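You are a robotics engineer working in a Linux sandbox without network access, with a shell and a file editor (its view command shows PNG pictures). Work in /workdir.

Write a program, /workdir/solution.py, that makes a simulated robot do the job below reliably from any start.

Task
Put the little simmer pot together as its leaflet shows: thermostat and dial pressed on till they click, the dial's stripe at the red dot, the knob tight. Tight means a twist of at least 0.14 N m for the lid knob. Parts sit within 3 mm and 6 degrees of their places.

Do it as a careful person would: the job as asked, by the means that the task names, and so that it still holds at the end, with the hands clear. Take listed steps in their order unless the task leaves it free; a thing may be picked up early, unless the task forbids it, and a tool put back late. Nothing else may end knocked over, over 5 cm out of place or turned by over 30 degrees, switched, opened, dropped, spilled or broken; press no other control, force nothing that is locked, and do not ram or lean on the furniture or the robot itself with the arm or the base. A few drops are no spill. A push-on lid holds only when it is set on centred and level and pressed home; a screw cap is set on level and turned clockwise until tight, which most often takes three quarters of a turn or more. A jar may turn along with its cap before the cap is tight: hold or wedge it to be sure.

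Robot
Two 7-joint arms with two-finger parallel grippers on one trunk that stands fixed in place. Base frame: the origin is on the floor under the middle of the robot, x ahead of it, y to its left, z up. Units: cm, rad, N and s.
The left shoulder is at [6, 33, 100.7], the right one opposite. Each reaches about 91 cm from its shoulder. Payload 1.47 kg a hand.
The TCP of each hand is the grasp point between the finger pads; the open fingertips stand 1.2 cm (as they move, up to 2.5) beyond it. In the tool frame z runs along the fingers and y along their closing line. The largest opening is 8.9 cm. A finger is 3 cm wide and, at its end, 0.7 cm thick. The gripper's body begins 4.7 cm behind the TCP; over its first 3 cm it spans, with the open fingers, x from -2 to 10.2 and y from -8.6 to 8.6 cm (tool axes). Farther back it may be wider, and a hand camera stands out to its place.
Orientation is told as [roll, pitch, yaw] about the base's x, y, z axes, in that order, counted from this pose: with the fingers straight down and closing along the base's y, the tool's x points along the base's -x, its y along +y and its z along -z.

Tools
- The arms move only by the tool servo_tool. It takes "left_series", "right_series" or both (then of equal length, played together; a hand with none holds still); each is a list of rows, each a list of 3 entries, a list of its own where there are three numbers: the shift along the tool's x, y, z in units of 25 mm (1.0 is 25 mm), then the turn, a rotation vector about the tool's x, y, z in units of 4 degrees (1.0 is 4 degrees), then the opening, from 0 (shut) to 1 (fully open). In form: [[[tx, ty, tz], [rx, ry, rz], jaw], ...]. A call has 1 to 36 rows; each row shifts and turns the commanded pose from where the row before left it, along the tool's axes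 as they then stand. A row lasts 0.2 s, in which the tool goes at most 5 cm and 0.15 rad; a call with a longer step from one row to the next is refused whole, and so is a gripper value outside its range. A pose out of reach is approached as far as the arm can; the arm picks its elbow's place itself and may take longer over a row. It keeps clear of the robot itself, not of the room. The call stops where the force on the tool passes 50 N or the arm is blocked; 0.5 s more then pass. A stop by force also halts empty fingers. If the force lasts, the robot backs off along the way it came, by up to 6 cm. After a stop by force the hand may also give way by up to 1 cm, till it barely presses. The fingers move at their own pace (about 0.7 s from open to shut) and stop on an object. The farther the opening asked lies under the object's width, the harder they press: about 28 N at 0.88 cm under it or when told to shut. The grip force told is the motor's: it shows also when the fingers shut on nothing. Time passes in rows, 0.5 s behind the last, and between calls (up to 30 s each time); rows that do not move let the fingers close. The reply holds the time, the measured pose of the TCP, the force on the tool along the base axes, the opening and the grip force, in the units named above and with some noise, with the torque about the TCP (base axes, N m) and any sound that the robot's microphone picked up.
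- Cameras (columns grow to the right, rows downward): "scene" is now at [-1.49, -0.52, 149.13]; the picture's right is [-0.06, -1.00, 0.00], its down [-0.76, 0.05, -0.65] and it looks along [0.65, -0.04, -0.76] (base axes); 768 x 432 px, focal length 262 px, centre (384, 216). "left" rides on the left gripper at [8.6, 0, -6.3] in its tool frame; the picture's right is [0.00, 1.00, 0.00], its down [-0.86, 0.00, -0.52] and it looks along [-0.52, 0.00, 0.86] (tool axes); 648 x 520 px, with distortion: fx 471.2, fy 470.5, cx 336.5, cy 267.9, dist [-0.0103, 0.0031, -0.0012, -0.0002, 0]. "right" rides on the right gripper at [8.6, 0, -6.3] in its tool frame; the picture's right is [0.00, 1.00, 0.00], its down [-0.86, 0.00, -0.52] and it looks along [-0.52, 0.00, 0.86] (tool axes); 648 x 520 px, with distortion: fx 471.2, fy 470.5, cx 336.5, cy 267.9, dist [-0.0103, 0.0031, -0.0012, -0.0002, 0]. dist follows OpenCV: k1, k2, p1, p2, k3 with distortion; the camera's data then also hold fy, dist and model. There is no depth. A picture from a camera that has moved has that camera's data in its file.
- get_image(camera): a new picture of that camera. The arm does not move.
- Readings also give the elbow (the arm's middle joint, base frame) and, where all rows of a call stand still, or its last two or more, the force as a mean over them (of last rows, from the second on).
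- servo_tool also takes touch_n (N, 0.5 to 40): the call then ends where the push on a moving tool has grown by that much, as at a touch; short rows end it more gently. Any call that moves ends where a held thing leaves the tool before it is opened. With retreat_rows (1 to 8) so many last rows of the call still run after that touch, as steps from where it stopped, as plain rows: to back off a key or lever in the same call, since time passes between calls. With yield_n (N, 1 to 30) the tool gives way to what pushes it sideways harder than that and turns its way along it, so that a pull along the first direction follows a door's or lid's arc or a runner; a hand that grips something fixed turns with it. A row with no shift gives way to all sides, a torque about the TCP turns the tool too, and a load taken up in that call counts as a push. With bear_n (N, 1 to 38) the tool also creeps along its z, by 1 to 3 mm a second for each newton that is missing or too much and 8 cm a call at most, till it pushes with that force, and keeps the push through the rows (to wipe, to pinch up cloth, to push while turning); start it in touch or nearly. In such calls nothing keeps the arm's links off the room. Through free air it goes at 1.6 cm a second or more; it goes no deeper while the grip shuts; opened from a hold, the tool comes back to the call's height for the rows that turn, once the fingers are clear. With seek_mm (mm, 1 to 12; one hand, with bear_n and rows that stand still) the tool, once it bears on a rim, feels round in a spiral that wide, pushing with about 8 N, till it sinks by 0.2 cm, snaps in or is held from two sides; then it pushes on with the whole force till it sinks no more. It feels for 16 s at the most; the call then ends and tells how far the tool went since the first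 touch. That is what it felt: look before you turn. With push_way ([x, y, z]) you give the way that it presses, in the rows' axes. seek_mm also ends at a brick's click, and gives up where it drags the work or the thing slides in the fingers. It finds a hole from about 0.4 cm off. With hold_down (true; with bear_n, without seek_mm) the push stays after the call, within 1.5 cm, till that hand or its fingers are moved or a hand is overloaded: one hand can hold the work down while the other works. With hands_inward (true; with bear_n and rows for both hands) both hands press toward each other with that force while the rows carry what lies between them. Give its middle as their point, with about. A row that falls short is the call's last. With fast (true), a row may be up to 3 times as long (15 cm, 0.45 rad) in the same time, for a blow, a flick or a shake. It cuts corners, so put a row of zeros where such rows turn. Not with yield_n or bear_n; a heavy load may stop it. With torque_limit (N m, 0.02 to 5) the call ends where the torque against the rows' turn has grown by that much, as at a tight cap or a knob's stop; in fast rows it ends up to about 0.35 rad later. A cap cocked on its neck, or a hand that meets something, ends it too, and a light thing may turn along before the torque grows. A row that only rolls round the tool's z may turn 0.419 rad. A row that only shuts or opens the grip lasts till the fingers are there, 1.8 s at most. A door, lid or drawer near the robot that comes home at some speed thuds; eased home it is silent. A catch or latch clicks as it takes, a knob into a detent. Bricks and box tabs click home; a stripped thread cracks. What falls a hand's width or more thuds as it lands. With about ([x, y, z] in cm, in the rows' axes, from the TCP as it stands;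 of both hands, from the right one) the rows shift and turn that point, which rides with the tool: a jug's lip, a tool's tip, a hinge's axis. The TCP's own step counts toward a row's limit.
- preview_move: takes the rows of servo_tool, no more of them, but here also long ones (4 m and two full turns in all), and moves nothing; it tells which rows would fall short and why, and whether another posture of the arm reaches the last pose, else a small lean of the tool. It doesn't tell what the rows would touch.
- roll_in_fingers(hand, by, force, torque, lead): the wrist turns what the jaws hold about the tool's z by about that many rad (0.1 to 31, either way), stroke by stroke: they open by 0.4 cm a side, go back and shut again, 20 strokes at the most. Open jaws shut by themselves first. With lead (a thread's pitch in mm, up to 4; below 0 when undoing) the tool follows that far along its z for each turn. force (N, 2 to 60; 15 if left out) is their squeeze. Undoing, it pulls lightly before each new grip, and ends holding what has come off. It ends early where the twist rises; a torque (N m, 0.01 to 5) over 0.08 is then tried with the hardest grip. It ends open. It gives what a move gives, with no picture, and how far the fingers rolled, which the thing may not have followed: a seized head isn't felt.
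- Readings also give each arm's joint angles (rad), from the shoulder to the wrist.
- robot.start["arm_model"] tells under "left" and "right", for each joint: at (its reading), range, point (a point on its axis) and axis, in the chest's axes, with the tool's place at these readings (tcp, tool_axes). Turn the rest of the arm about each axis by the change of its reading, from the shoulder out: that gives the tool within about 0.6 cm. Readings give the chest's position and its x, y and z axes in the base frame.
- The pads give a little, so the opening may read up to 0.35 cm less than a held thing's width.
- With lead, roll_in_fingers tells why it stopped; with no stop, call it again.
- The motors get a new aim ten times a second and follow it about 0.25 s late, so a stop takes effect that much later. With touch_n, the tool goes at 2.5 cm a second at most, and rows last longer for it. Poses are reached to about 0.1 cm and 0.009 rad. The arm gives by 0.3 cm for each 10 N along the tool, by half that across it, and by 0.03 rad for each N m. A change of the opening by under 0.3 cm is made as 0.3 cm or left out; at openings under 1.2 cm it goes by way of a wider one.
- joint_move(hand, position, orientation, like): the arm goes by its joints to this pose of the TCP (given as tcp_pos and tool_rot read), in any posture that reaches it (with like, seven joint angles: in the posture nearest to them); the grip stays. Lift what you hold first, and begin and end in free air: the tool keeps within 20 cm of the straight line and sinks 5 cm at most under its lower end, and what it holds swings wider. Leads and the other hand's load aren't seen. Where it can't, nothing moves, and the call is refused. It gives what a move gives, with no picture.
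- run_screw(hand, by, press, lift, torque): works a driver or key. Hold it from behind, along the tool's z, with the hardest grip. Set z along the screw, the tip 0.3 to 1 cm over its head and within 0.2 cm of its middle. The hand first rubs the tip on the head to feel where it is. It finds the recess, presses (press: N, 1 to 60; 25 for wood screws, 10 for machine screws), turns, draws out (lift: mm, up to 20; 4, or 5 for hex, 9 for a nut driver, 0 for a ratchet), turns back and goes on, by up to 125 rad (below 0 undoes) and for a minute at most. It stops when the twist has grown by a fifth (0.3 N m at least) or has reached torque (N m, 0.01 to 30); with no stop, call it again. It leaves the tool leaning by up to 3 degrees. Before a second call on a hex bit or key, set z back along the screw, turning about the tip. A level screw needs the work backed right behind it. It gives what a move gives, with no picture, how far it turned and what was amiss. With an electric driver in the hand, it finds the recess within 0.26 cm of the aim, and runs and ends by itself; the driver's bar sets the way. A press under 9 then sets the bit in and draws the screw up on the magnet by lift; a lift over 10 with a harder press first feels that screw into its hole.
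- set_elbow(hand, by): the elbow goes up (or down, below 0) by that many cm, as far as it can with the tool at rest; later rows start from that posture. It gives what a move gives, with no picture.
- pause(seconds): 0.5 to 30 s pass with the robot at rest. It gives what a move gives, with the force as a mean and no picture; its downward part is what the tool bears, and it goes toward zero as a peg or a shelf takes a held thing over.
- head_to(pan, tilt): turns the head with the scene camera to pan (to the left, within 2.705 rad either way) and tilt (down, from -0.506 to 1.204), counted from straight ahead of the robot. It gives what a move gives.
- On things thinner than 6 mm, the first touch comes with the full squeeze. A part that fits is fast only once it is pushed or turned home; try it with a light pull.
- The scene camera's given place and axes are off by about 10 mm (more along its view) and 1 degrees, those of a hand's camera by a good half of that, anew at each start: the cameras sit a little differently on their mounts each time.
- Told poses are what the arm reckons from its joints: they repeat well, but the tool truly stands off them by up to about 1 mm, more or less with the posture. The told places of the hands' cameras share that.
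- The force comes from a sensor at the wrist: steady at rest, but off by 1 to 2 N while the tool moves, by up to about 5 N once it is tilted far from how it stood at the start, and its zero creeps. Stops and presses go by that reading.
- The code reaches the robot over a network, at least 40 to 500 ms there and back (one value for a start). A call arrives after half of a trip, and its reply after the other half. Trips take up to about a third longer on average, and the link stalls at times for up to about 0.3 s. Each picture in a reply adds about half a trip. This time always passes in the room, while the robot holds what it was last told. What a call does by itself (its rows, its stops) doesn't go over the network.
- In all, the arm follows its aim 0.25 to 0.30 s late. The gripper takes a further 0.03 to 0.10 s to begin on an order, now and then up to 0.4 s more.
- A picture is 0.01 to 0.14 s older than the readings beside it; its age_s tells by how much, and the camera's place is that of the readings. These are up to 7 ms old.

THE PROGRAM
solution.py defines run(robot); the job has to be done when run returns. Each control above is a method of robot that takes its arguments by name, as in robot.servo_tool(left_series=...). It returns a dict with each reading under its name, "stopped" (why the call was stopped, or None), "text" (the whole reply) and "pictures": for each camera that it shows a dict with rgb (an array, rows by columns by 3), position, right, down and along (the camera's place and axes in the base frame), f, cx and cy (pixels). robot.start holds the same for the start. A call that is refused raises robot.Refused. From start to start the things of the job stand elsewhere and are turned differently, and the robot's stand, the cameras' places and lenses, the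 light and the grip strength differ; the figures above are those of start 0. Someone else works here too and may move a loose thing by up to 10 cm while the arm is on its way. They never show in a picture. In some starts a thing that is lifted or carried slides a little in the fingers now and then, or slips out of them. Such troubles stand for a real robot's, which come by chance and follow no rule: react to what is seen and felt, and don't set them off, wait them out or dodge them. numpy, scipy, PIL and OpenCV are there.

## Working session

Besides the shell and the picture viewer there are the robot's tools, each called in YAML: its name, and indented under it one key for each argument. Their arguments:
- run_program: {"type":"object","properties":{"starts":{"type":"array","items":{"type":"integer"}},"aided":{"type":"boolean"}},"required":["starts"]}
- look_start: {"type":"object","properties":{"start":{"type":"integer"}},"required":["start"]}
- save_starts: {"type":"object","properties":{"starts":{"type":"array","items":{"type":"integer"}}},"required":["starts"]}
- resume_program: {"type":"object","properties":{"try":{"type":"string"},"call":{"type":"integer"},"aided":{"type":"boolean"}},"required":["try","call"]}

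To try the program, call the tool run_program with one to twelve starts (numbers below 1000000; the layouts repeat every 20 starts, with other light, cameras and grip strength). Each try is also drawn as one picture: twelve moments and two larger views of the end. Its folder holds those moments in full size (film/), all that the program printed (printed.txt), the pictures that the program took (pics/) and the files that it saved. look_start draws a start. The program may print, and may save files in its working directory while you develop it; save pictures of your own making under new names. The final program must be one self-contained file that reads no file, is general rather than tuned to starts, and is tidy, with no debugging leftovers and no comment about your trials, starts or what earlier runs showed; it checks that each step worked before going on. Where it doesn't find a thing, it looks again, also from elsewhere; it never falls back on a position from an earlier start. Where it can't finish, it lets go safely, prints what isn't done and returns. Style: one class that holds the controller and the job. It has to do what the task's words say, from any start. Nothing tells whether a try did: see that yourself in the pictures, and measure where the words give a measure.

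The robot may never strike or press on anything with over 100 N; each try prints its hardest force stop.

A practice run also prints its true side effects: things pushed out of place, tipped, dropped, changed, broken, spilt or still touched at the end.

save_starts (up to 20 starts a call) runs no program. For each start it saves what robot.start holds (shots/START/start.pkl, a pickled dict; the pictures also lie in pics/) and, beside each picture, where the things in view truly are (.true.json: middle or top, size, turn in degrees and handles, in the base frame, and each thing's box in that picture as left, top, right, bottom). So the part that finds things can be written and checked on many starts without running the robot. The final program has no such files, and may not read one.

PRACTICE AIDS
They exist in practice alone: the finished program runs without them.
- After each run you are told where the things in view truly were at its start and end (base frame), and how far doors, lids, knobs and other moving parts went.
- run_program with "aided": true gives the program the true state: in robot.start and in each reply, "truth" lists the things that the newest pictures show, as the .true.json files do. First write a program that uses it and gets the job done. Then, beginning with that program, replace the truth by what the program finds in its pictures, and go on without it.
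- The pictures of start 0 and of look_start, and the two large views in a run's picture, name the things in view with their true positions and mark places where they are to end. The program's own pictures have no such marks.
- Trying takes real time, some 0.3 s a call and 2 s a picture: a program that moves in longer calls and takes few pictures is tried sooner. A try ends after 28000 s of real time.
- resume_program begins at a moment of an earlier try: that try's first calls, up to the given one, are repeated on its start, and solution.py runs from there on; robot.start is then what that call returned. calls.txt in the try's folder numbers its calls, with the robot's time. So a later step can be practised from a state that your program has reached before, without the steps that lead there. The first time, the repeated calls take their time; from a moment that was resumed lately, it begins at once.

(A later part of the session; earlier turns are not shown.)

```bash
cd /workdir && sed -n 1,420p src/e_job.py
```

```text
# ------------------------------------------------------------------------------------------------ job

TABLE_HEIGHT = 74.0
TRIES = 8
TIGHT, TIGHT_ENOUGH = 0.2, 0.165
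GIVE = np.array((0.015, 0.015, 0.028))
HOST_SLACK = (0.2, 0.2, 0.03, 0.001, 0.001, 0.012)


class Setback(Exception):
    """A move or a step went wrong in a way that another try may mend."""


def thing_at(kind, pose, score):
    return Record(kind=kind, part=SHAPES[kind], pose=pose, score=score, fitted=False, level=0.0)


def ways_to_hold(thing, rest):
    """The ways in which either hand can hold a thing that rests like that."""
    return [Record(thing=thing, hand=hand, grip=grip, width=width, cost=cost)
            for grip, width, cost in grips_of(thing.kind, rest) for hand in SIDES]


def nearest_turn(seat, pose, period):
    """The seat, turned as near to the pose as the part's symmetry allows."""
    angle = wrap(heading(pose) - heading(seat))
    return seat @ frame(yaw=angle - wrap(angle, period) if period else angle)


class PotBuilder:
    def __init__(self, robot):
        self.robot, self.now = robot, robot.start
        self.arms = {hand: make_arm(robot.start, hand) for hand in SIDES}
        self.cameras = {hand: Record(mount=np.eye(4), offset=np.zeros(3), cast=(0, 0)) for hand in SIDES}
        self.hand, self.jaws, self.held = 'left', dict.fromkeys(SIDES, FULLY_OPEN), None
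        self.table, self.area, self.leaflet = TABLE_HEIGHT, np.array((20, 100, -47.5, 47.5)), frame((200, 0, 0))
        self.things, self.base, self.efforts, self.parked, self.sounds = [], None, {}, False, []
        self.chance, self.setbacks, self.bracing = np.random.default_rng(0), 0, []

    # ------------------------------------------------------------------------------------- controller

    def call(self, control, **arguments):
        """Runs a control and returns why it stopped, if it did."""
        try:
            self.now = getattr(self.robot, control)(**arguments)
        except self.robot.Refused as refusal:
            raise Setback(f'{control} was refused: {refusal}') from refusal
        self.sounds += re.findall('snap|pop', str(self.now.get('heard')))
        return self.now['stopped']

    def reading(self, name):
        return np.array(self.now[f'{self.hand}_{name}'])

    def pose(self):
        return frame(self.reading('tcp_pos'), *self.reading('tool_rot')[::-1])

    def servo(self, legs, **options):
        rows = rows_along(self.pose(), legs, self.jaws[self.hand] / FULLY_OPEN)
        for first in range(0, len(rows), 36):
            if stopped := self.call('servo_tool', **{f'{self.hand}_series': rows[first:first + 36]}, **options):
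                return stopped
        return None

    def glide(self, goal, stride=2.5):
        if stopped := self.servo([(goal, stride)]):
            raise Setback(stopped)

    def settle(self, goal):
        """Glides to a pose and takes out what is left of the error."""
        for _ in range(3):
            self.glide(goal, 1.0)
            miss = inv(self.pose()) @ goal
            if norm(miss[:3, 3]) < 0.03 and norm(turn_of(miss)) < 0.004:
                break

    def lower(self, goal, slow, touch):
        """Goes down to the goal, slowly over the last cm of it, and tells whether a touch ended the move."""
        start = self.pose()
        share = 1 - slow / max(norm(goal[:3, 3] - start[:3, 3]), 0.01)
        legs = [(between(start, goal, share), 0.7)] if share > 0 else []
        return bool(self.servo(legs + [(goal, 0.15)], touch_n=touch))

    def press(self, force):
        """Shifts the hand so that the force on it comes nearer to the one given."""
        self.glide(shifted(self.pose(), *np.clip((self.reading('force') - force) * GIVE, -0.25, 0.25)), 0.15)

    def bear(self, hand, force):
        """Has either hand keep up a force, as a stop of the other one may have eased it."""
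        working, self.hand = self.hand, hand
        try:
            for _ in range(6):
                if norm(self.reading('force') - force) > 2.5:
                    self.press(force)
        finally:
            self.hand = working

    def twist_about(self, axis):
        """The torque on the hand about an upright axis."""
        return (self.reading('ft_torque') + np.cross((self.pose() - axis)[:3, 3], self.reading('force')) / 100)[2]

    def set_jaw(self, width):
        self.jaws[self.hand] = min(width, FULLY_OPEN)
        self.call('servo_tool', **{f'{self.hand}_series': [[[0, 0, 0], [0, 0, 0], self.jaws[self.hand] / FULLY_OPEN]]})

    def rise(self, z=None):
        pose = self.pose()
        z = self.carry_height(pose, self.held and self.held.part, self.held and pose @ self.hold) if z is None else z
        if z > pose[2, 3] + 0.3:
            self.glide(shifted(pose, z=z - pose[2, 3]), 2.0)

    def travel(self, goal):
        """Lifts the hand clear and goes through free air to a pose."""
        arm, here = self.arms[self.hand], self.pose()
        if apart(goal, here) < 8 and norm(turn_of(inv(here) @ goal)) < 0.6 and self.clear_between(here, goal):
            return self.glide(goal)
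        self.rise()
        for joints in self.route(goal):
            pose = arm_at(arm, joints)[0]
            try:
                stopped = self.call('joint_move', hand=self.hand, position=pose[:3, 3].tolist(), like=joints.tolist(),
                                    orientation=Rotation.from_matrix(pose[:3, :3]).as_euler('xyz').tolist())
            except Setback:
                stopped = self.servo([(arm_at(arm, each)[0], 4) for each in swing(self.reading('joint angles'), joints)])
            if stopped:
                raise Setback(stopped)

    def park(self):
        self.travel(frame((33, 31 * SIDES[self.hand], self.table + 40), pi))

    def use(self, hand):
        if hand != self.hand:
            self.park()
            self.hand, self.parked = hand, True

    # --------------------------------------------------------------------------------------- planning

    def bodies(self, *but):
        return [(thing.part.solids, thing.pose) for thing in self.things
                if not any(thing is other for other in (self.held, *but))]

    def room(self, hand):
        """The leaflet, the wall at the table's right edge, the counter at its left, and the other arm."""
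        right, left = self.area[2:]
        others = [box(-50, 200, right - 50, right + 0.3, -99, 200), box(-50, 200, left - 0.3, left + 50, -99, 27)]
        others += [box(-20, 44, -23 * SIDES[hand], -50 * SIDES[hand], 37, 90)] * (self.parked and not self.bracing)
        return [(LEAFLET, self.leaflet), (np.array(others), frame((0, 0, self.table))), *self.bracing]

    def gap(self, hand, balls, *but):
        """How near balls (middle, radius) come to the room and the things."""
        least = 3.0
        for solids, pose in self.room(hand) + self.bodies(*but):
            points = apply(inv(pose), balls[:, :3])
            near = distance(bounds(solids), points) - balls[:, 3] < least
            if near.any():
                least = min(least, (distance(solids, points[near]) - balls[near, 3]).min())
        return least

    def clearance(self, hand, pose, width, *but, joints=None, load=()):
        """How near an arm comes to anything with its hand at a pose; below zero also where it is out of reach."""
        arm, points = self.arms[hand], apply(pose, np.vstack([hand_points(round(width, 1)), *load]))
        if points[:, 2].min() < self.table + 0.2 or (joints is None and (joints := posture(arm, pose)) is None):
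            return -9.0
        balls = arm_balls(arm, joints)
        over_table = (balls[:, 2] - balls[:, 3]).min() - self.table
        return min(over_table, self.gap(hand, np.vstack([np.c_[points, np.zeros(len(points))], balls]), *but))

    def moving_clearance(self, pose, joints=None):
        load = [apply(self.hold, self.held.part.edges[::3, :3])] if self.held else []
        return self.clearance(self.hand, pose, float(self.reading('width')), joints=joints, load=load)

    def clear_between(self, here, goal):
        rolls = [stretch(self.arms[self.hand], pose)[1] for pose in (here, goal)]
        return np.ptp(rolls) < 1 and all(self.moving_clearance(between(here, goal, k / 5)) > 0.25 for k in range(6))

    def route(self, goal):
        """Postures on a way to the goal, by a detour where the direct swing would pass too near a thing."""
        arm, start = self.arms[self.hand], self.reading('joint angles')
        end = posture(arm, goal)
        if end is None:
            raise Setback('a pose is out of reach')

        def gap_along(*postures):
            return min(self.moving_clearance(arm_at(arm, joints)[0], joints)
                       for a, b in zip(postures, postures[1:]) for joints in swing(a, b))

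        def detours():
            yield [end]
            for up, back, across in sorted(product((2, 8, 14), (0, 8, -8, 16), (0, 8, -8, 16)), key=norm):
                for shares in ((0.5,), (0.1, 0.9)):
                    poses = [arm_at(arm, start + share * (end - start))[0] for share in shares]
                    vias = [posture(arm, shifted(pose, -back, -arm.side * across, up)) for pose in poses]
                    if all(via is not None for via in vias):
                        yield [*vias, end]

        enough, widest, best = min(1.5, gap_along(start, start), gap_along(end, end)) - 0.2, -np.inf, None
        for route in detours():
            if (gap := gap_along(start, *route)) > widest:
                widest, best = gap, route
            if widest > enough:
                break
        if widest < min(enough, 0):
            raise Setback('no clear way for the arm')
        return best

    def carry_height(self, pose, part=None, part_pose=None):
        """The height of the TCP at which the hand and the part in it pass over all things."""
        lowest = apply(pose, hand_points(2.0))[:, 2].min()
        if part:
            lowest = min(lowest, apply(part_pose, part.solids[:, [1, 2, 5]])[:, 2].min() - 1)
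        top = max([thing.pose[2, 3] + thing.part.height for thing in self.things] + [self.table + 10.5])
        return top + 1.7 + pose[2, 3] - lowest

    def above(self, pose, part, part_pose):
        return shifted(pose, z=self.carry_height(pose, part, part_pose) - pose[2, 3])

    def strain(self, hand, pose):
        """A quick measure of how awkward a pose is."""
        length, roll = stretch(self.arms[hand], shifted(pose, z=7))
        across = max(-SIDES[hand] * pose[1, 3] - 12, 0)
        return (2 * tilt(pose) + tilt(pose) ** 2 + 0.2 * max(length - 57, 25 - length, 0) + 0.01 * length + max(abs(roll) - 2.1, 0)
                + 0.1 * across)

    def effort(self, way, rest):
        """What it costs to hold a thing that way where it rests at a pose, infinite where that is not possible."""
        hand, thing, pose, opening = way.hand, way.thing, rest @ way.grip, way.width + SPARE_OPENING
        key = (hand, id(thing), way.width, *pose.round(2).ravel())
        if key not in self.efforts:
            gap = self.clearance(hand, pose, opening, thing)
            possible = gap > 0.25 and self.clearance(hand, self.above(pose, thing.part, rest), opening, thing) > 0.25
            self.efforts[key] = self.strain(hand, pose) + 1.5 * max(1.2 - gap, 0) if possible else np.inf
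        return self.efforts[key]

    def plan(self, things, targets):
        """A good way to take one of the things to one of the target poses, or None."""
        here, ways, plans, self.efforts = self.pose(), [], [], {}
        for thing in things:
            rest = rest_of(thing)
            for spin in TURNS[::2] if rest == ON_TOP else [0]:
                for way in ways_to_hold(thing, rest):
                    way.start = thing.pose @ frame(yaw=spin)
                    ways.append(way)
        for way in ways:
            pick = way.start @ way.grip
            way.cost += 0.15 * abs(wrap(heading(pick) - heading(here))) if way.hand == self.hand else 0.6
            way.cost += self.setbacks * self.chance.uniform(0, 0.3) + 0.02 * apart(pick, targets[0])
            way.rank = way.cost + self.strain(way.hand, pick) + min(
                self.strain(way.hand, target @ way.grip) for target in targets[::len(targets) // 13 + 1])
        for way in sorted(ways, key=lambda each: each.rank):
            way.cost += self.effort(way, way.start)
            if way.cost < np.inf:
                costs = [self.effort(way, target) + 0.1 * abs(wrap(heading(target) - heading(way.start)))
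                         for target in targets]
                way.cost, way.target = way.cost + min(costs), targets[np.argmin(costs)]
                plans += [way] * bool(way.cost < np.inf)
            if len(plans) > 25:
                break
        return min(plans, key=lambda each: each.cost, default=None)

    def stopovers(self, thing, rest, goals):
        """Clear places on the table from which a thing that rests like that can go to one of the goals."""
        self.efforts, lying = {}, resting(thing.kind, *rest)
        ways = [way for way in ways_to_hold(thing, rest) if any(self.effort(way, goal) < 5 for goal in goals)]
        places = [spot @ frame(yaw=yaw) for spot in self.free_spots(thing) for yaw in TURNS[::2]]
        return [place for place in places if any(self.effort(way, place @ lying) < 4.5 for way in ways)]

    def free_spots(self, thing):
        """Clear places on the table near the pot, the handiest first."""
        spots = []
        for ahead, aside in product(range(-21, 7, 3), range(-36, 37, 3)):
            spot = frame(self.base.pose[:3, 3] + (ahead, aside, 0))
            gap = min(distance(bounds(solids), apply(inv(pose), spot[None, :3, 3]))[0]
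                      for solids, pose in self.bodies(thing) + [(LEAFLET, self.leaflet)]) - thing.part.radius
            if gap > 1.5 and spot[0, 3] - thing.part.radius > max(self.area[0] + 5, 32):
                spots.append((0.3 * apart(spot, thing.pose) + apart(spot, self.base.pose) - 4 * min(gap, 5), spot))
        chosen = []
        for _, spot in sorted(spots, key=lambda pair: pair[0]):
            chosen += [spot] * all(apart(spot, other) > 7 for other in chosen)
        return chosen[:7]

    # ----------------------------------------------------------------------------------------- seeing

    def look(self):
        picture = self.robot.get_image(camera=self.hand)['pictures'][self.hand]
        return correct(make_view(picture, self.pose(), float(self.reading('width'))), self.cameras[self.hand])

    def look_at(self, point, span, yaw, pitch):
        """Takes a picture of a point from the free pose that comes nearest to the one asked for."""
        back = np.array((*polar(-1, bearing(self.arms[self.hand], point)), 0))
        changes = product((0, 1, -1, 2, -2, 4, -4), (0, 1, -1, 2, -2), (0, 1, -1, 2, 3, 5), (0, 1, 2))
        for turn, lean, draw, nearer in sorted(changes, key=norm):
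            pose = aimed_at(point + 3.5 * draw * back, span * (1 - 0.1 * nearer), yaw + 0.25 * turn, pitch + 0.15 * lean)
            pose = shifted(pose, z=max(self.carry_height(pose) - pose[2, 3], 0))
            if self.moving_clearance(pose) > 1:
                self.travel(pose)
                return self.look()
        raise Setback('no place to look from')

    def loose(self, kind):
        return [thing for thing in self.things if thing.kind == kind and not thing.fitted]

    def fitted(self, kind):
        return next((thing for thing in self.things if thing.kind == kind and thing.fitted), None)

    def missing(self):
        return [kind for kind in SHAPES if COUNTS[kind] > sum(thing.kind == kind and thing.score > 0 for thing in self.things)]

    def lying_at(self, kind, place, rest, yaw=0.0):
        return frame((*place[:2], self.table), yaw) @ resting(kind, *rest)

    def judge(self, view, kind, pose, reach, blockers, turn_known=False):
        """Fits a part that lies near the pose; its score is zero where it is not there."""
        part = SHAPES[kind]
        pose, score = settle_on_edges(view, part, pose, reach, blockers, turn_known)
        coloured = tint_share(view, part, pose, blockers) > 0.25
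        if kind == 'thermostat' and tilt(pose) < 1:
            coloured = tint_share(view, part, pose, blockers, (0.6, part.height)) < 0.5
        return pose, score if score > part.least and coloured else 0.0

    def finds(self, view, kind, rest):
        """The things of a kind that the view shows resting like that."""
        part, by_rims = SHAPES[kind], rest == UPRIGHT and len(SHAPES[kind].rims) > 0
        large = [thing for thing in self.things if thing.fitted or thing.part.radius > 2 * part.radius]
        blockers = [(LEAFLET, self.leaflet)] + [(thing.part.solids, thing.pose) for thing in large]
        places = candidates(view, part, self.table + (part.rim_z if by_rims else 1.2), self.area, by_rims)
        guesses = [thing_at(kind, self.lying_at(kind, place, rest), 0) for place in places[:30]]
        if rest != UPRIGHT:
            sure = [thing for thing in self.things if thing.score > (0 if thing.part.radius > 3 else 0.7)]
            guesses = [guess for guess in guesses if not any(overlap(guess, thing) for thing in sure)
                       and sight_share(view, part, guess.pose, blockers) > 0.6][:4]
        for guess in guesses[:3 if part.radius > 3 else 7]:
            guess.pose, guess.score = self.judge(view, kind, guess.pose, 0.4 if by_rims else 0.9, blockers)
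            if guess.score and sight_share(view, part, guess.pose, blockers) > 0.6:
                yield guess

    def detect(self, view, kinds):
        """Adds what the view shows of these kinds; where finds overlap or are too many, the clearest stay."""
        cases = [(kind, rest) for kind in kinds for rest in SHAPES[kind].rests]
        for kind, rest in sorted(cases, key=lambda case: (case[1], -SHAPES[case[0]].radius)):
            things, kept = [*self.things, *self.finds(view, kind, rest)], []
            for thing in sorted(things, key=lambda each: (not each.fitted, -each.score)):
                wanted = sum(other.kind == thing.kind for other in kept) < COUNTS[thing.kind]
                if thing.fitted or (wanted and not any(overlap(thing, other) for other in kept)):
                    kept.append(thing)
            self.things = kept

    def observe(self, view, wanted=None):
        """Brings the loose things up to date with a view, and looks in it for any that are missing.
        Of the wanted thing, neither the turn nor the way it rests is taken for granted."""
        for thing in self.things:
            blockers = self.bodies(thing) + [(LEAFLET, self.leaflet)]
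            share = sight_share(view, thing.part, thing.pose, blockers)
            if not thing.fitted and share > (0.3 if thing is wanted else 0.85):
                fits = [self.judge(view, thing.kind, thing.pose, 1.0, blockers, True)]
                for rest in thing.part.rests * (thing is wanted):
                    pose = self.lying_at(thing.kind, middle_of(thing.part, thing.pose), rest)
                    fits.append(self.judge(view, thing.kind, pose, 1.0, blockers))
                pose, thing.score = max(fits, key=lambda pair: pair[1])
                thing.pose = pose if thing.score else thing.pose
        self.detect(view, self.missing())

    def search_for(self, kinds, near):
        """Looks over the table, from near a place outward and from two sides, till none of these is missing."""
        x, y, _ = self.base.pose[:3, 3]
        spots = [np.array((x + ahead, y + aside, self.table)) for ahead in (-12, 8) for aside in (-36, -13, 13, 36)]
        spots = [near] + sorted(spots, key=lambda spot: norm(spot - near) + 25 * ((spot[1] - y) * (near[1] - y) < 0))
        for turn, spot in product((2.2, 4.2), spots):
            if not set(kinds) & set(self.missing()):
                return
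            with suppress(Setback):
                self.use('left' if spot[1] > y else 'right')
                self.observe(self.look_at(spot, 38, bearing(self.arms[self.hand], spot) + SIDES[self.hand] * turn, 0.3))

    def find_base(self):
        part, side = SHAPES['base'], SIDES[self.hand]
        for x, y in ((54, 0), (64, -8), (44, -8), (64, 12), (44, 12)):
            self.travel(frame((x - 2, y + 2 * side, self.table + 38), side * pi / 2, 0.45))
            view = self.look()
            for place in candidates(view, part, self.table + part.rim_z, (30, 90, -35, 35), True)[:4]:
                pose, score = settle_roughly(view, part, frame((*place, self.table)), 0.5, False)
                if score > part.least:
                    return thing_at('base', frame((*pose[:2, 3], self.table), heading(pose)), score), view
        raise Setback('the base was not found')

    def calibrate_camera(self):
        """Learns from looks at the base how this hand's camera sits and how it renders grey."""
        base, side, views, poses = self.base, SIDES[self.hand], [], []
        point = apply(base.pose, (-1, 0, 3))
        wishes = [(0.6, 0, 27), (2.2, 0.1, 30), (3.6, 0.5, 24), (5.4, 0, 24), (4.4, 0.2, 28), (3, 0.4, 28), (1.4, 0.2, 25)]
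        for turn, pitch, span in wishes:
            view = self.look_at(point, span, bearing(self.arms[self.hand], point) + side * turn, pitch)
            pose, score = settle_roughly(view, base.part, base.pose, 2.5, True)
            if score > base.part.least:
                views, poses = views + [view], poses + [pose]
            if len(views) >= 4:
                pose, mount, error = calibrate(views, base.part, poses)
                if error < 0.45:
                    patch = apply(pose, ring(*base.part.patch)[:, :3])
                    cast = np.median([sample(hue_of(view), project(view, patch)[None])[0] for view in views], (0, 1))
                    offset = told_offset(views)
                    self.cameras[self.hand] = Record(mount=mount, offset=offset, cast=cast)
                    base.pose, self.table = shifted(pose, *offset), pose[2, 3] + offset[2]
                    return views
        raise Setback('the camera could not be calibrated')

    def survey(self):
        """Finds the base, calibrates both cameras on it, then maps the table and all that lies on it."""
        self.use('right')
        self.base, first = self.find_base()
        self.base.fitted, self.things = True, [self.base]
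        x, y, _ = self.base.pose[:3, 3]
        self.area, self.leaflet = np.array((x - 25, x + 35, y - 47.5, y + 47.5)), frame((x + 10, y, self.table))
        close, wide = [], []
        for hand, side in SIDES.items():
            self.use(hand)
            close += [correct(view, self.cameras[hand]) for view in self.calibrate_camera()]
            for aside, pitch in ((10, 0.4), (37, 0.2)):
                wide.append(self.look_at(np.array((x - 3, y + side * aside, self.table)), 47, side * pi / 2, pitch))
        wide.append(correct(first, self.cameras['right']))
```

```bash
cd /workdir && sed -n 420,840p src/e_job.py
```

```text
        wide.append(correct(first, self.cameras['right']))
        self.area, self.leaflet = map_table(close + wide, self.base.pose)
        for view in wide:
            self.detect(view, [kind for kind in SHAPES if COUNTS[kind]])
        for view in close:
            self.detect(view, self.missing())
        self.search_for(self.missing(), self.base.pose[:3, 3])

    # --------------------------------------------------------------------------------------- handling

    def take(self, things, targets):
        """Picks one of the things up in a way that suits a target; returns that way, or None if there is none."""
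        way = self.plan(things, targets)
        for _ in range(5):
            if way is None:
                return None
            thing, pick, up = way.thing, way.start @ way.grip, way.start[2, :3]
            self.use(way.hand)
            self.observe(self.look_at(middle_of(thing.part, thing.pose), 19 + 1.2 * thing.part.radius, heading(pick),
                                      max(-np.arcsin(pick[2, 0]), 0)), thing)
            things = [each for each in self.loose(thing.kind)
                      if each.score and apart(each.pose, thing.pose) < 12 and each.pose[2, :3] @ up > 0.9]
            if not things:
                raise Setback(f'the {thing.kind} does not lie as it was seen')
            seen = any(each is thing for each in things)
            way = self.plan([thing] if seen else things, targets)
            if seen and way and way.hand == self.hand:
                thing.pose = way.start
                self.grasp(way)
                self.glide(shifted(self.pose(), z=1), 0.4)
                self.rise()
                self.check_grip()
                return way
        raise Setback(f'the {thing.kind} was not seen steadily')

    def grasp(self, way):
        """Shuts the fingers on a thing and sees how it sits in them."""
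        thing, pick = way.thing, way.thing.pose @ way.grip
        self.set_jaw(way.width + SPARE_OPENING)
        self.travel(self.above(pick, None, None))
        if self.lower(pick, 0.5, 4):
            raise Setback(f'the fingers met something on their way to the {thing.kind}')
        self.settle(pick)
        self.set_jaw(0)
        self.held, self.hold, self.width = thing, inv(self.pose()) @ thing.pose, way.width
        self.check_grip()
        self.measure_hold(self.look(), (0.15, 0.08, 0.02, 0.02, 0.01, 0.1), frame(apply(self.pose(), PADS), heading(pick)))

    def check_grip(self):
        if not -min(0.45, self.width / 2) < self.reading('width') - self.width < 0.6:
            raise Setback(f'the {self.held.kind} is not in the fingers as it should be')

    def carry(self, target):
        """Brings the held thing high over a pose."""
        self.travel(self.above(target @ inv(self.hold), self.held.part, target))
        self.check_grip()

    def measure_hold(self, view, slack, pivot):
        pose, score = fit_freely(view, self.held.part, view.hand @ self.hold, slack, pivot)
        if score < 0.25:
            raise Setback(f'the {self.held.kind} is not seen in the fingers')
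        self.hold = inv(view.hand) @ pose
        return score

    def measure_host(self, view, host):
        """Brings the pose of a fitted part, and of all that sits on it, up to date; tells how clearly it was seen."""
        blockers = self.bodies(host) + self.bracing
        if self.held:
            blockers.append((self.held.part.solids, view.hand @ self.hold))
        pose = frame((*host.pose[:2, 3], self.table + host.level), heading(host.pose))
        pose, score = fit_freely(view, host.part, pose, HOST_SLACK, frame(pose[:3, 3]), blockers)
        if score > 0.35:
            self.move_pot(host, frame(pose[:3, 3], heading(pose) if host.part.period else heading(host.pose)))
        return score

    def move_pot(self, host, pose):
        """Moves a fitted part and all that was fitted after it."""
        move, kinds = pose @ inv(host.pose), list(SHAPES)
        for thing in self.things:
            if thing.fitted and kinds.index(thing.kind) >= kinds.index(host.kind):
                thing.pose = move @ thing.pose

    def find_pot(self):
        """Looks for the pot anew, in case someone has moved it."""
        base, (x, y, _) = self.base, self.base.pose[:3, 3]
        top = self.fitted('crock') or self.fitted('shell') or base
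        view = self.look_at(middle_of(top.part, top.pose), 38, bearing(self.arms[self.hand], (x, y)) + SIDES[self.hand] * 2, 0.2)
        places = candidates(view, top.part, top.pose[2, 3] + top.part.rim_z, (x - 13, x + 13, y - 13, y + 13), True)[:3]
        finds = []
        for place in places:
            shift = frame((place[0] - x, place[1] - y, 0))
            blockers = [(thing.part.solids, shift @ thing.pose) for thing in self.things if thing.fitted and thing is not base]
            finds.append(settle_on_edges(view, base.part, shift @ base.pose, 0.6, blockers))
        pose, score = max(finds, key=lambda pair: pair[1], default=(None, 0))
        if score > base.part.least:
            self.move_pot(base, pose)
        self.observe(view)

    def release(self):
        thing, self.held = self.held, None
        thing.pose = self.pose() @ self.hold
        self.set_jaw(self.width + SPARE_OPENING)
        self.glide(shifted(self.pose(), z=2), 0.7)
        self.rise()

    def set_down(self, target):
        self.carry(target)
        thing, goal = self.held, target @ inv(self.hold)
        self.lower(shifted(goal, z=-0.2), 1.0, 3)
        self.release()
        rest = rest_of(thing)
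        thing.pose = self.lying_at(thing.kind, middle_of(thing.part, target), rest,
                                   heading(target @ inv(resting(thing.kind, *rest))))

    def move(self, thing, targets):
        """Moves a thing to one of the poses on the table, and tells whether there was a way to."""
        if way := targets and self.take([thing], targets):
            self.set_down(way.target)
        return bool(way)

    def stage(self, thing, seats):
        """Tips a thing a quarter turn nearer to upright, or else moves it to a handier place; tells whether it did."""
        rest, goals = rest_of(thing), seats
        for pitch in (0, pi / 2)[:round(rest[0] / (pi / 2))]:
            goals = [place @ resting(thing.kind, pitch + share * thing.part.lean, rest[1])
                     for place in self.stopovers(thing, (pitch, rest[1]), goals) for share in (0, 0.5, 1)]
        return rest != UPRIGHT and self.move(thing, goals) or self.move(
            thing, [place @ resting(thing.kind, *rest) for place in self.stopovers(thing, rest, goals)])

    def make_room(self, thing):
        """Moves a near neighbour away from a thing, and tells whether it did."""
        def gap(other):
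            return apart(other.pose, thing.pose) - other.part.radius

        others = [other for other in self.things if other is not thing and other.score and not other.fitted]
        return any(self.move(other, [spot @ frame(yaw=yaw) @ resting(other.kind, *rest_of(other))
                                     for spot in self.free_spots(other) for yaw in TURNS[::3]
                                     if apart(spot, thing.pose) > other.part.radius + 10])
                   for other in sorted(others, key=gap) if gap(other) < 8)

    def fetch(self, step, host):
        """Takes a part of the step's kind in a way that suits its seat."""
        period = SHAPES[step.kind].period
        seats = [host.pose @ step.seat @ frame(yaw=yaw) for yaw in (np.arange(0, 6.2, period) if period else TURNS)]
        for _ in range(8):
            if not any(thing.score for thing in self.loose(step.kind)):
                self.search_for([step.kind], (self.loose(step.kind) or [host])[0].pose[:3, 3])
            things = [thing for thing in self.loose(step.kind) if thing.score]
            if not things:
                raise Setback(f'no {step.kind} was found')
            upright = [thing for thing in things if rest_of(thing) == UPRIGHT]
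            if upright and (way := self.take(upright, seats)):
                return way
            if not (any(self.stage(thing, seats) for thing in things) or self.make_room(things[0])):
                break
        raise Setback(f'no way to bring the {step.kind} to its place')

    def sink(self, seat):
        """Lowers the held part and tells whether it came down to its seat."""
        self.lower(shifted(seat, z=-0.45) @ inv(self.hold), 2.0, 4)
        return (self.pose() @ self.hold)[2, 3] < seat[2, 3] + 0.3

    def rub(self, seat, radius):
        """Rubs the held part lightly round a small circle, twisting it to and fro; tells whether it sank."""
        top = self.pose()[2, 3]
        for half in (0, pi):
            level = shifted(seat, z=(self.pose() @ self.hold - seat)[2, 3])
            poses = [shifted(level, *polar(radius, angle)) @ frame(yaw=radius / 8 * np.sin(3 * angle))
                     for angle in half + np.linspace(0, pi, int(radius * 30) + 6)]
            self.servo([(pose @ inv(self.hold), 0.2) for pose in poses], bear_n=2.5,
                       push_way=apply(FLIP, -self.pose()[2, :3]).tolist())
            if self.pose()[2, 3] < top - 0.25:
                return True
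        return False

    def feel_in(self, seat):
        """Brings the held part down to its seat, feeling for the way where it comes to rest too high."""
        if self.sink(seat):
            return True
        for radius in (0.05, 0.1, 0.16, 0.22):
            if self.rub(seat, radius):
                found = self.pose() @ self.hold
                if self.sink(frame((*found[:2, 3], seat[2, 3]), heading(found))):
                    return True
        return False

    def insert(self, step, host, target):
        """Lines the held part up over its seat, as one picture shows both, and lowers it there."""
        part = self.held.part
        self.carry(target)
        for _ in range(3):
            self.glide(shifted(target, z=step.depth + 1.2) @ inv(self.hold), 1.5)
            self.check_grip()
            view = self.look()
            self.measure_hold(view, part.play, frame(apply(view.hand, PADS), heading(view.hand)))
            if self.measure_host(view, host) < 0.3 and not self.setbacks:
                raise Setback('the pot is not seen where it stood')
            target = nearest_turn(host.pose @ step.seat, view.hand @ self.hold, part.period)
            self.settle(shifted(target, z=step.depth + 0.3) @ inv(self.hold))
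            if self.feel_in(target):
                return
            self.glide(shifted(self.pose(), z=1), 0.5)
        raise Setback(f'the {step.kind} does not go down to its place')

    def inspect(self, step, thing):
        """Looks at a part that was let go on the pot; returns its seat and whether it sits there."""
        part, host, hand = thing.part, self.fitted(step.host), self.pose()
        slack = (0.2, 0.2, 0.08, 0.04, 0.04, 0.05 if part.radius < 3 else 0.02)
        for turn in (0, 0.8, -0.8):
            view = self.look_at(middle_of(part, thing.pose), 15 + 1.5 * part.radius, heading(hand) + turn,
                                max(-np.arcsin(hand[2, 0]), 0))
            self.measure_host(view, host)
            seat = nearest_turn(host.pose @ step.seat, thing.pose, part.period)
            pose, thing.score = fit_freely(view, part, seat, slack, frame(middle_of(part, seat)), self.bodies(thing))
            if thing.score > 0.35:
                thing.pose, off = pose, inv(seat) @ pose
                level = tilt(off) < (0.15 if part.radius < 3 else 0.05) and off[2, 3] < 0.3
                turned = part.period and abs(heading(off)) > 0.065
                return seat, level and not turned and norm(middle_of(part, off)[:2]) < 0.17
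        thing.score = 0
        raise Setback(f'the {thing.kind} is not seen in its place')

    def adjust(self, way, seat):
        """Takes hold of a part that sits a little off, and slides it to its seat."""
        self.grasp(way)
        high = max((self.pose() @ self.hold)[2, 3] - seat[2, 3], 0)
        self.servo([(shifted(seat, z=high + 0.05) @ inv(self.hold), 0.1)], touch_n=6)
        self.feel_in(seat)
        self.release()

    # ------------------------------------------------------------------------------------------ steps

    def place(self, step):
        """Brings a part to its seat and sees that it sits there."""
        host = self.fitted(step.host)
        way = self.fetch(step, host)
        thing, self.sounds = way.thing, []
        self.insert(step, host, way.target)
        self.release()
        for tries_left in (3, 2, 1, 0):
            seat, seated = self.inspect(step, thing)
            if seated:
                thing.pose = frame((*thing.pose[:2, 3], seat[2, 3]), heading(thing.pose))
                thing.fitted, thing.level = True, host.level + step.seat[2, 3]
                return
            if tries_left:
                self.adjust(way, seat)
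        raise Setback(f'the {step.kind} does not stay in its place')

    def click(self, step):
        """Presses on a part with the shut fingers till it is heard to snap home."""
        thing = self.fitted(step.kind)
        if self.setbacks:
            self.inspect(step, thing)
        top = apply(thing.pose, (0, 0, thing.part.height))
        goals = [fingertips_on(top, yaw, pitch, 0) for yaw in TURNS for pitch in (0, 0.2, 0.4)]
        goals = [goal for goal in goals if self.clearance(self.hand, shifted(goal, z=0.5), 0, thing) > 0.8
                 and self.clearance(self.hand, self.above(goal, None, None), 0) > 0.8]
        if not goals:
            raise Setback(f'no way to press on the {thing.kind}')
        goal = min(goals, key=lambda each: self.strain(self.hand, each) + 0.2 * norm(turn_of(inv(self.pose()) @ each)))
        self.set_jaw(0)
        self.travel(self.above(goal, None, None))
        slack = self.reading('force')
        self.lower(shifted(goal, z=-0.4), 1.0, 3)
        for force in (8, 13, 18, 22, 26, 30, 34, 38):
            if self.sounds[-1:] != ['snap']:
                self.press(slack + (0, 0, force))
        self.glide(shifted(self.pose(), z=3), 0.7)
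        self.set_jaw(3)
        if self.sounds[-1:] != ['snap']:
            raise Setback(f'the {thing.kind} did not click')

    def longest_stroke(self, hand, knob):
        """How well a hand can turn the knob, and the poses of its stroke in clockwise order."""
        arm, strokes = self.arms[hand], [(-np.inf, [])]
        for grip, width, _ in grips_of(knob.kind, UPRIGHT):
            if abs(heading(grip)) < 0.01 and grip[2, 0] <= 0:
                run = []
                for pose in [frame(knob.pose[:3, 3], bearing(arm, knob.pose[:3, 3]) - yaw) @ grip for yaw in TURNS[1:]]:
                    free = abs(stretch(arm, pose)[1]) < 2.4 and all(
                        self.clearance(hand, shifted(pose, z=z), width + SPARE_OPENING, knob) > 0.8 for z in (0, 5))
                    run = (run + [pose])[-12:] if free else []
                    if len(run) > 4:
                        strokes.append((min(len(run), 8) + 0.1 * len(run) - 8 * tilt(grip), run))
        return max(strokes, key=lambda pair: pair[0])

    def plan_screwing(self, knob, lid):
        """A hand and its pose to hold the lid still, and the other hand with its stroke."""
        plans, rim = [], apply(lid.pose, (0, 0, 0.93))
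        poses = [fingertips_on(rim + (*polar(-3.5, yaw), 0), yaw, -lean, FULLY_OPEN)
                 for yaw in TURNS for lean in (1.1, 1.25, 1.4)]
        for holder, turner in (SIDES, reversed(SIDES)):
            free = [pose for pose in poses if self.clearance(holder, pose, FULLY_OPEN, lid) > 0.3
                    and self.clearance(holder, self.above(pose, None, None), FULLY_OPEN) > 1]
            for pose in sorted(free, key=lambda each: self.strain(holder, each) - 4 * tilt(each))[:8]:
                self.bracing = arm_solids(self.arms[holder], pose, FULLY_OPEN)
                worth, stroke = self.longest_stroke(turner, knob)
                worth += 4 * tilt(pose) - self.strain(holder, pose) + self.setbacks * self.chance.uniform()
                plans += [(worth, holder, pose, turner, stroke)] * bool(stroke)
                self.bracing = []
        if not plans:
            raise Setback('no way to turn the knob')
        return max(plans, key=lambda each: each[0])[1:]

    def tighten(self, axis, slack):
        """Turns the gripped knob on by small steps and returns the second highest twist that it takes."""
        twists = [0, 0]
        while len(twists) < 9 and sorted(twists)[-2] < TIGHT:
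            self.glide(axis @ frame(yaw=-0.035) @ inv(axis) @ self.pose())
            twists.append(self.twist_about(axis) - slack)
        return sorted(twists)[-2]

    def turn_knob(self, knob, stroke, hold_lid):
        """Turns the knob stroke by stroke, following it where it pushes sideways, till it is tight."""
        opening, axis, twist = 2 * knob.part.radius + SPARE_OPENING, frame(knob.pose[:3, 3]), 0
        stroke = [inv(axis) @ pose for pose in stroke]
        self.set_jaw(opening)
        self.travel(shifted(axis @ stroke[0], z=5))
        self.measure_host(self.look(), self.fitted('lid'))
        axis = frame(knob.pose[:3, 3])
        if self.lower(axis @ stroke[0], 0.5, 4):
            raise Setback('the fingers met something on their way to the knob')
        for _ in range(int(36 / (TURNS[1] * (len(stroke) - 2)))):
            hold_lid()
            self.settle(axis @ stroke[0])
            idle, slack = self.reading('force'), self.twist_about(axis)
            self.set_jaw(0)
            if abs(self.reading('width') - 2 * knob.part.radius) > 0.5:
                raise Setback('the knob is not between the fingers')
            pushed = self.reading('force') - idle
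            legs = [(shifted(axis @ pose, z=-0.006 * k), 1) for k, pose in enumerate(stroke[1:-1])]
            stopped = self.servo(legs, torque_limit=TIGHT)
            pushed += self.reading('force') - idle
            before, twist = twist, 0
            if stopped or self.twist_about(axis) - slack > 0.09:
                hold_lid()
                twist = self.tighten(axis, slack)
            self.set_jaw(opening)
            if twist > TIGHT or min(twist, before) > TIGHT_ENOUGH:
                return
            axis = shifted(axis, *np.clip(0.35 * pushed * GIVE, -0.1, 0.1)[:2])
            nearest = np.argmin([abs(wrap(heading(pose) - heading(self.pose()))) for pose in stroke])
            self.servo([(axis @ pose, 1) for pose in stroke[nearest::-1]])
        raise Setback('the knob does not get tight')

    def screw(self, step):
        """One hand presses on the lid's rim, on either side of the knob, while the other turns the knob."""
        knob, lid = self.fitted(step.kind), self.fitted(step.host)
        holder, brace, turner, stroke = self.plan_screwing(knob, lid)
        self.use(holder)
        self.set_jaw(FULLY_OPEN)
        self.travel(self.above(brace, None, None))
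        self.glide(shifted(brace, z=1.5), 1.5)
        force = self.reading('force') + (0, 0, 13)
        if not self.lower(shifted(brace, z=-0.6), 2.0, 3):
            raise Setback('the fingers did not meet the lid')
        self.bear(holder, force)
        self.hand, self.bracing = turner, arm_solids(self.arms[holder], brace, FULLY_OPEN)
        try:
            self.turn_knob(knob, stroke, partial(self.bear, holder, force))
        finally:
            self.set_jaw(2 * knob.part.radius + SPARE_OPENING)
            self.glide(shifted(self.pose(), z=4), 0.7)
            self.use(holder)
            self.bracing = []
            self.glide(shifted(self.pose(), z=2), 0.5)

    def recover(self):
        """Lets go safely, lifts the hand clear and makes sure of where the pot stands."""
        if thing := self.held:
            self.set_jaw(0)
            if self.reading('width') < min(self.width / 2, 0.5):
                thing.pose = frame((*(self.pose() @ self.hold)[:2, 3], self.table))
                thing.score, self.held = 0, None
            elif norm((self.pose() @ self.hold - thing.pose)[:3, 3]) < 0.7:
                self.release()
            else:
                self.put_away()
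        self.rise()
        if self.base:
            self.find_pot()

    def put_away(self):
        """Sets the held thing on the table, back in its old place if it can."""
        thing, way = self.held, Record(thing=self.held, hand=self.hand, grip=inv(self.hold), width=self.width)
        rest = resting(thing.kind, *rest_of(thing))
        targets = [spot @ frame(yaw=yaw) @ rest for spot in self.free_spots(thing) for yaw in TURNS]
        self.efforts = {}
        on_table = abs(thing.pose[2, 3] - self.table - rest[2, 3]) < 0.3
        self.set_down(thing.pose if on_table else min(targets, key=lambda each: self.effort(way, each)))

    def attempt(self, action, *arguments):
        """Runs an action, and again after each setback, a few times."""
        for self.setbacks in range(TRIES):
            try:
                return action(*arguments)
            except Setback as setback:
                print(setback)
                with suppress(Setback):
                    self.recover()
        raise Setback('too many setbacks')

    def build(self):
        tasks = [(name, step) for step in STEPS for name in ('place', step.finish) if name]
        with suppress(Setback):
            self.attempt(self.survey)
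            while tasks:
                self.attempt(getattr(self, tasks[0][0]), tasks[0][1])
                tasks.pop(0)
        with suppress(Setback):
            self.park()
        if tasks:
            print('Not done:', ', '.join(f'{name} the {step.kind}' for name, step in tasks))


def run(robot):
    PotBuilder(robot).build()
```

```bash
cd /workdir && cat hook.py build.py ed.py t15.py t16.py show.sh
```

```text
# ---- development hooks
import pickle, time
np.set_printoptions(precision=2, suppress=True, linewidth=220)
def tpose(t):
    n=t['name'].split()[-1]; c=t['centre']; a=np.radians(t['yaw']); z=t['foot_top_z'][0]
    if n=='base': return n,frame((c[0]-2.9*np.sin(a),c[1]+2.9*np.cos(a),z),a+pi/2)
    if t['tilt']>45: return n,frame((c[0],c[1],z),a)@frame((-1.3,0,1),pitch=pi/2)
    return n,frame((c[0],c[1],z),a+{'dial':-pi/2,'shield':pi/2,'plate':pi/2}.get(n,0))
def six(p): return np.r_[p[:3,3],np.degrees(turn_of(p))]
class Spy:
    def __init__(s,robot): s.r=robot; s.start=robot.start; s.Refused=robot.Refused; s.pic=None; s.n=0
    def __getattr__(s,k):
        f=getattr(s.r,k)
        def g(**a):
            s.n+=1; out=f(**a)
            if k=='get_image': s.pic=out
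            return out
        return g
class Dev(PotBuilder):
    shots=0
    def log(s,*a): print('[%d t%.0f]'%(s.robot.n,s.now['t']),*a,flush=True)
    def call(s,control,**a):
        if s.now['t']>LIMIT: raise TimeoutError
        try: r=super().call(control,**a)
        except Setback as e: s.log('REFUSED',e,a.get('position'),a.get('like')); raise
        extra={k:v for k,v in s.now.items() if k not in s.robot.start and k not in('pictures','truth') and v}
        if (r and 'as much as was asked' not in r) or s.now.get('heard') or VERBOSE: s.log(control,'STOP '+r[:110] if r else '',six(s.pose()),'F',s.reading('force'),'w',s.reading('width'),'HEARD',s.now.get('heard'))
        return r
    def look(s):
        v=super().look(); s.shots+=1; v.n=s.shots; v.truth=[(*tpose(t),t) for t in s.robot.pic.get('truth') or []]
        pickle.dump(dict(pictures=s.robot.pic['pictures'],truth=s.robot.pic.get('truth'),last={k:x for k,x in s.now.items() if k!='pictures'},camera=s.cameras[s.hand],
            things=[(t.kind,t.pose,t.score,t.fitted,t is s.held) for t in s.things],hold=getattr(s,'hold',None),area=s.area,leaflet=s.leaflet,table=s.table,cameras=s.cameras,call=s.robot.n),open('im%03d_%s.pkl'%(s.shots,s.hand),'wb'))
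        s.view=v; return v
    def err(s,kind,pose):
        T=[p for k,p,t in s.view.truth if k==kind]
        if not T: return ''
        p=min(T,key=lambda p:apart(p,pose)); per=SHAPES[kind].period
        return 'err %s %.1f'%(pose[:3,3]-p[:3,3],np.degrees(wrap(heading(pose)-heading(p),per)) if per else 0)
    def survey(s):
        super().survey(); s.log('area',s.area,'leaflet',six(s.leaflet),'missing',s.missing(),[(h,six(c.mount),c.offset) for h,c in s.cameras.items()])
        s.log(' '.join('%s(%.0f,%.0f)%s%.2f'%(t.kind,*t.pose[:2,3],'L' if tilt(t.pose)>1 else '',t.score) for t in s.things))
    def plan(s,things,*a,**k):
        t0=time.time(); p=super().plan(things,*a,**k)
        s.log('plan',things[0].kind,p and (p.hand,'cost %.1f'%p.cost,'at',p.thing.pose[:2,3],'s%.2f'%p.thing.score,'yaw %.2f>%.2f tilt %.2f>%.2f'%(heading(p.thing.pose@p.grip),heading(p.target@p.grip),tilt(p.thing.pose@p.grip),tilt(p.target@p.grip)),s.err(p.thing.kind,p.thing.pose)),'%.1fs'%(time.time()-t0)); return p
    def measure_hold(s,view,*a):
        h=s.hold; r=super().measure_hold(view,*a); s.log('im',view.n,'hold',s.held.kind,r,'w',s.reading('width'),six(frame((0,0,1.6))@s.hold@inv(h)@frame((0,0,-1.6))),s.err(s.held.kind,s.pose()@s.hold)); return r
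    def measure_host(s,view,host,*a):
        h=host.pose; r=super().measure_host(view,host,*a); s.log('im',view.n,'host',host.kind,r,six(inv(h)@host.pose),s.err(host.kind,host.pose)); return r
    def lower(s,goal,slow,touch):
        r=super().lower(goal,slow,touch)
        if s.held: s.log('lowered',s.held.kind,'touch' if r else 'free','rel base',six(inv(s.base.pose)@s.pose()@s.hold),'F',s.reading('force'),'w',s.reading('width'))
        return r
    def inspect(s,step,thing):
        seat,ok=super().inspect(step,thing); o=inv(seat)@thing.pose; s.log('im',s.view.n,'inspect',thing.kind,'OK' if ok else 'BAD',thing.score,middle_of(thing.part,o)-(0,0,thing.part.height/2),six(o)[3:],s.err(thing.kind,thing.pose)); return seat,ok
    def rub(s,seat,radius):
        top=s.pose()[2,3]; r=super().rub(seat,radius); s.log('rub',radius,'dz %.2f'%(s.pose()[2,3]-top),six(inv(s.base.pose)@s.pose()@s.hold)[:3],'F',s.reading('force')); return r
    def state(s):
        return [(t['centre'][:2] if 'rock' in t['name'] else t['foot_top_z'][0],t['yaw']) for t in (s.robot.get_image(camera='scene').get('truth') or []) if t['name'].split()[-1] in('knob','lid','crock')]
    def bear(s,hand,force):
        f=np.array(s.now[hand+'_force']); n=s.robot.n; super().bear(hand,force)
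        if s.robot.n>n: s.log('screw bear',f,'>',np.array(s.now[hand+'_force']),s.robot.n-n)
    def twist_about(s,axis):
        r=super().twist_about(axis); s.tw=getattr(s,'tw',[])+[r]; return r
    def tighten(s,axis,slack):
        a=s.state(); s.log('screw before',np.array(s.tw),a); s.tw=[]; r=super().tighten(axis,slack); s.log('screw tighten',np.array(s.tw)-slack,'F',s.reading('force'),s.state()); s.tw=[]; return r
    def turn_knob(s,*a):
        s.tw=[]; s.log('screw start',s.state()); super().turn_knob(*a); s.log('screw end',s.state())
    def plan_screwing(s,*a):
        t0=time.time(); p=super().plan_screwing(*a); s.log('screwplan',p[0],'yaw %.2f tilt %.2f'%(heading(p[1]),tilt(p[1])),len(p[3]),'tilt %.2f'%tilt(p[3][0]),'%.1fs'%(time.time()-t0)); return p
VERBOSE=False; LIMIT=1250
def run(robot):
    d=Dev(Spy(robot))
    try: d.build()
    except TimeoutError: print('TIME GUARD')
    T=robot.get_image(camera='scene').get('truth') or []
    print('\n'*3+'END',[(t['name'].split()[-1],t['tilt']) for t in T if t['tilt']>1]); print(' '*2500)
import sys,glob
s=''.join(open(f).read() for f in sorted(glob.glob('/workdir/src/*.py')))
for f in sys.argv[1:]: s+=open(f).read()
compile(s,'solution.py','exec'); open('/workdir/solution.py','w').write(s); print(len(s.splitlines()),'lines')
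def sub(f,a,b,n=1):
    s=open(f).read(); assert s.count(a)>=1,(f,a); open(f,'w').write(s.replace(a,b,n))
def cut(f,a,b,new):
    s=open(f).read(); i=s.index(a); j=s.index(b,i); open(f,'w').write(s[:i]+new+s[j:])
J='src/e_job.py'; V='src/c_vision.py'; P='src/b_parts.py'; A='src/d_arm.py'; G='src/a_geom.py'
exec(open('rep.py').read().split("if __name__")[0])
for d in sys.argv[1:]:
    b=Rep(R); b.F=sorted(glob.glob(f'runs/{d}/im*.pkl')); b.detect=lambda *a:None; b.survey()
    B=[t for t in b.T if kind_of(t)=='base'][0]; a=np.radians(B['yaw']); c=B['centre']
    print(d,b.n,'base err',b.base.pose[:3,3]-(c[0]-2.9*np.sin(a),c[1]+2.9*np.cos(a),74),[(h,c.mount[:3,3],np.degrees(turn_of(c.mount)),c.offset) for h,c in b.cameras.items()])
from dev import *
def rows(F,h):
    out=[]
    for f in F:
        if h not in f: continue
        r=pickle.load(open(f,'rb')); p=r['pictures'][h]; H=hpose(r['last'],h)
        told=frame(p['position']); told[:3,:3]=np.c_[p['right'],p['down'],p['along']]
        out.append(Record(hand=H,told=told))
    return out
for d in sorted(glob.glob('runs/01[4-7]*')):
    F=sorted(glob.glob(d+'/im*.pkl'))[:13]; s=d[5:]
    for h in ('right','left'):
        V=rows(F,h); 
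        if len(V)<4: continue
        cal=V[1:5] if h=='right' else V[:4]
        def sol(V):
            A=np.vstack([np.c_[np.eye(3),v.told[:3,2]] for v in V]); g=np.concatenate([apply(v.hand,CAMERA)-v.told[:3,3] for v in V]); x=np.linalg.lstsq(A,g,rcond=None)[0]; return x,np.std(A@x-g)
        x,e=sol(cal); y,e2=sol(V); s+='  %s %s %.3f %s'%(h[0],x,e,y[2:])
        if 'start41' in d and h=='left':
            for v in V: print(apply(inv(v.hand),v.told[:3,3]), v.told[:3,2], np.degrees(np.arccos(apply(frame()@inv(v.hand)*1,v.hand[:3,3]+v.told[:3,2])@SIGHT/norm(SIGHT))))
    print(s)
sed -e "s/{\"\(left\|right\) joints allow.*//" -e 's/the force on the tool changed by as much as was asked; the commanded pose now lies on the row.s line, as far along as the tool got/touch/' -e 's/; the commanded pose is now the measured one//' -e "s/array(//g; s/[',()]//g" -e 's/\(0\.[0-9][0-9]\)[0-9]\{6,\}/\1/g' -e 's/\[ */[/g; s/  */ /g; s/\([ []-\?\)0\./\1./g; s/^\[\([0-9]*\) t[0-9]*\]/\1/' $1/printed.txt | grep -v "STOP stopped in row [0-9]* [a-z]* hand: touch" | cut -c1-${2:-170}
```

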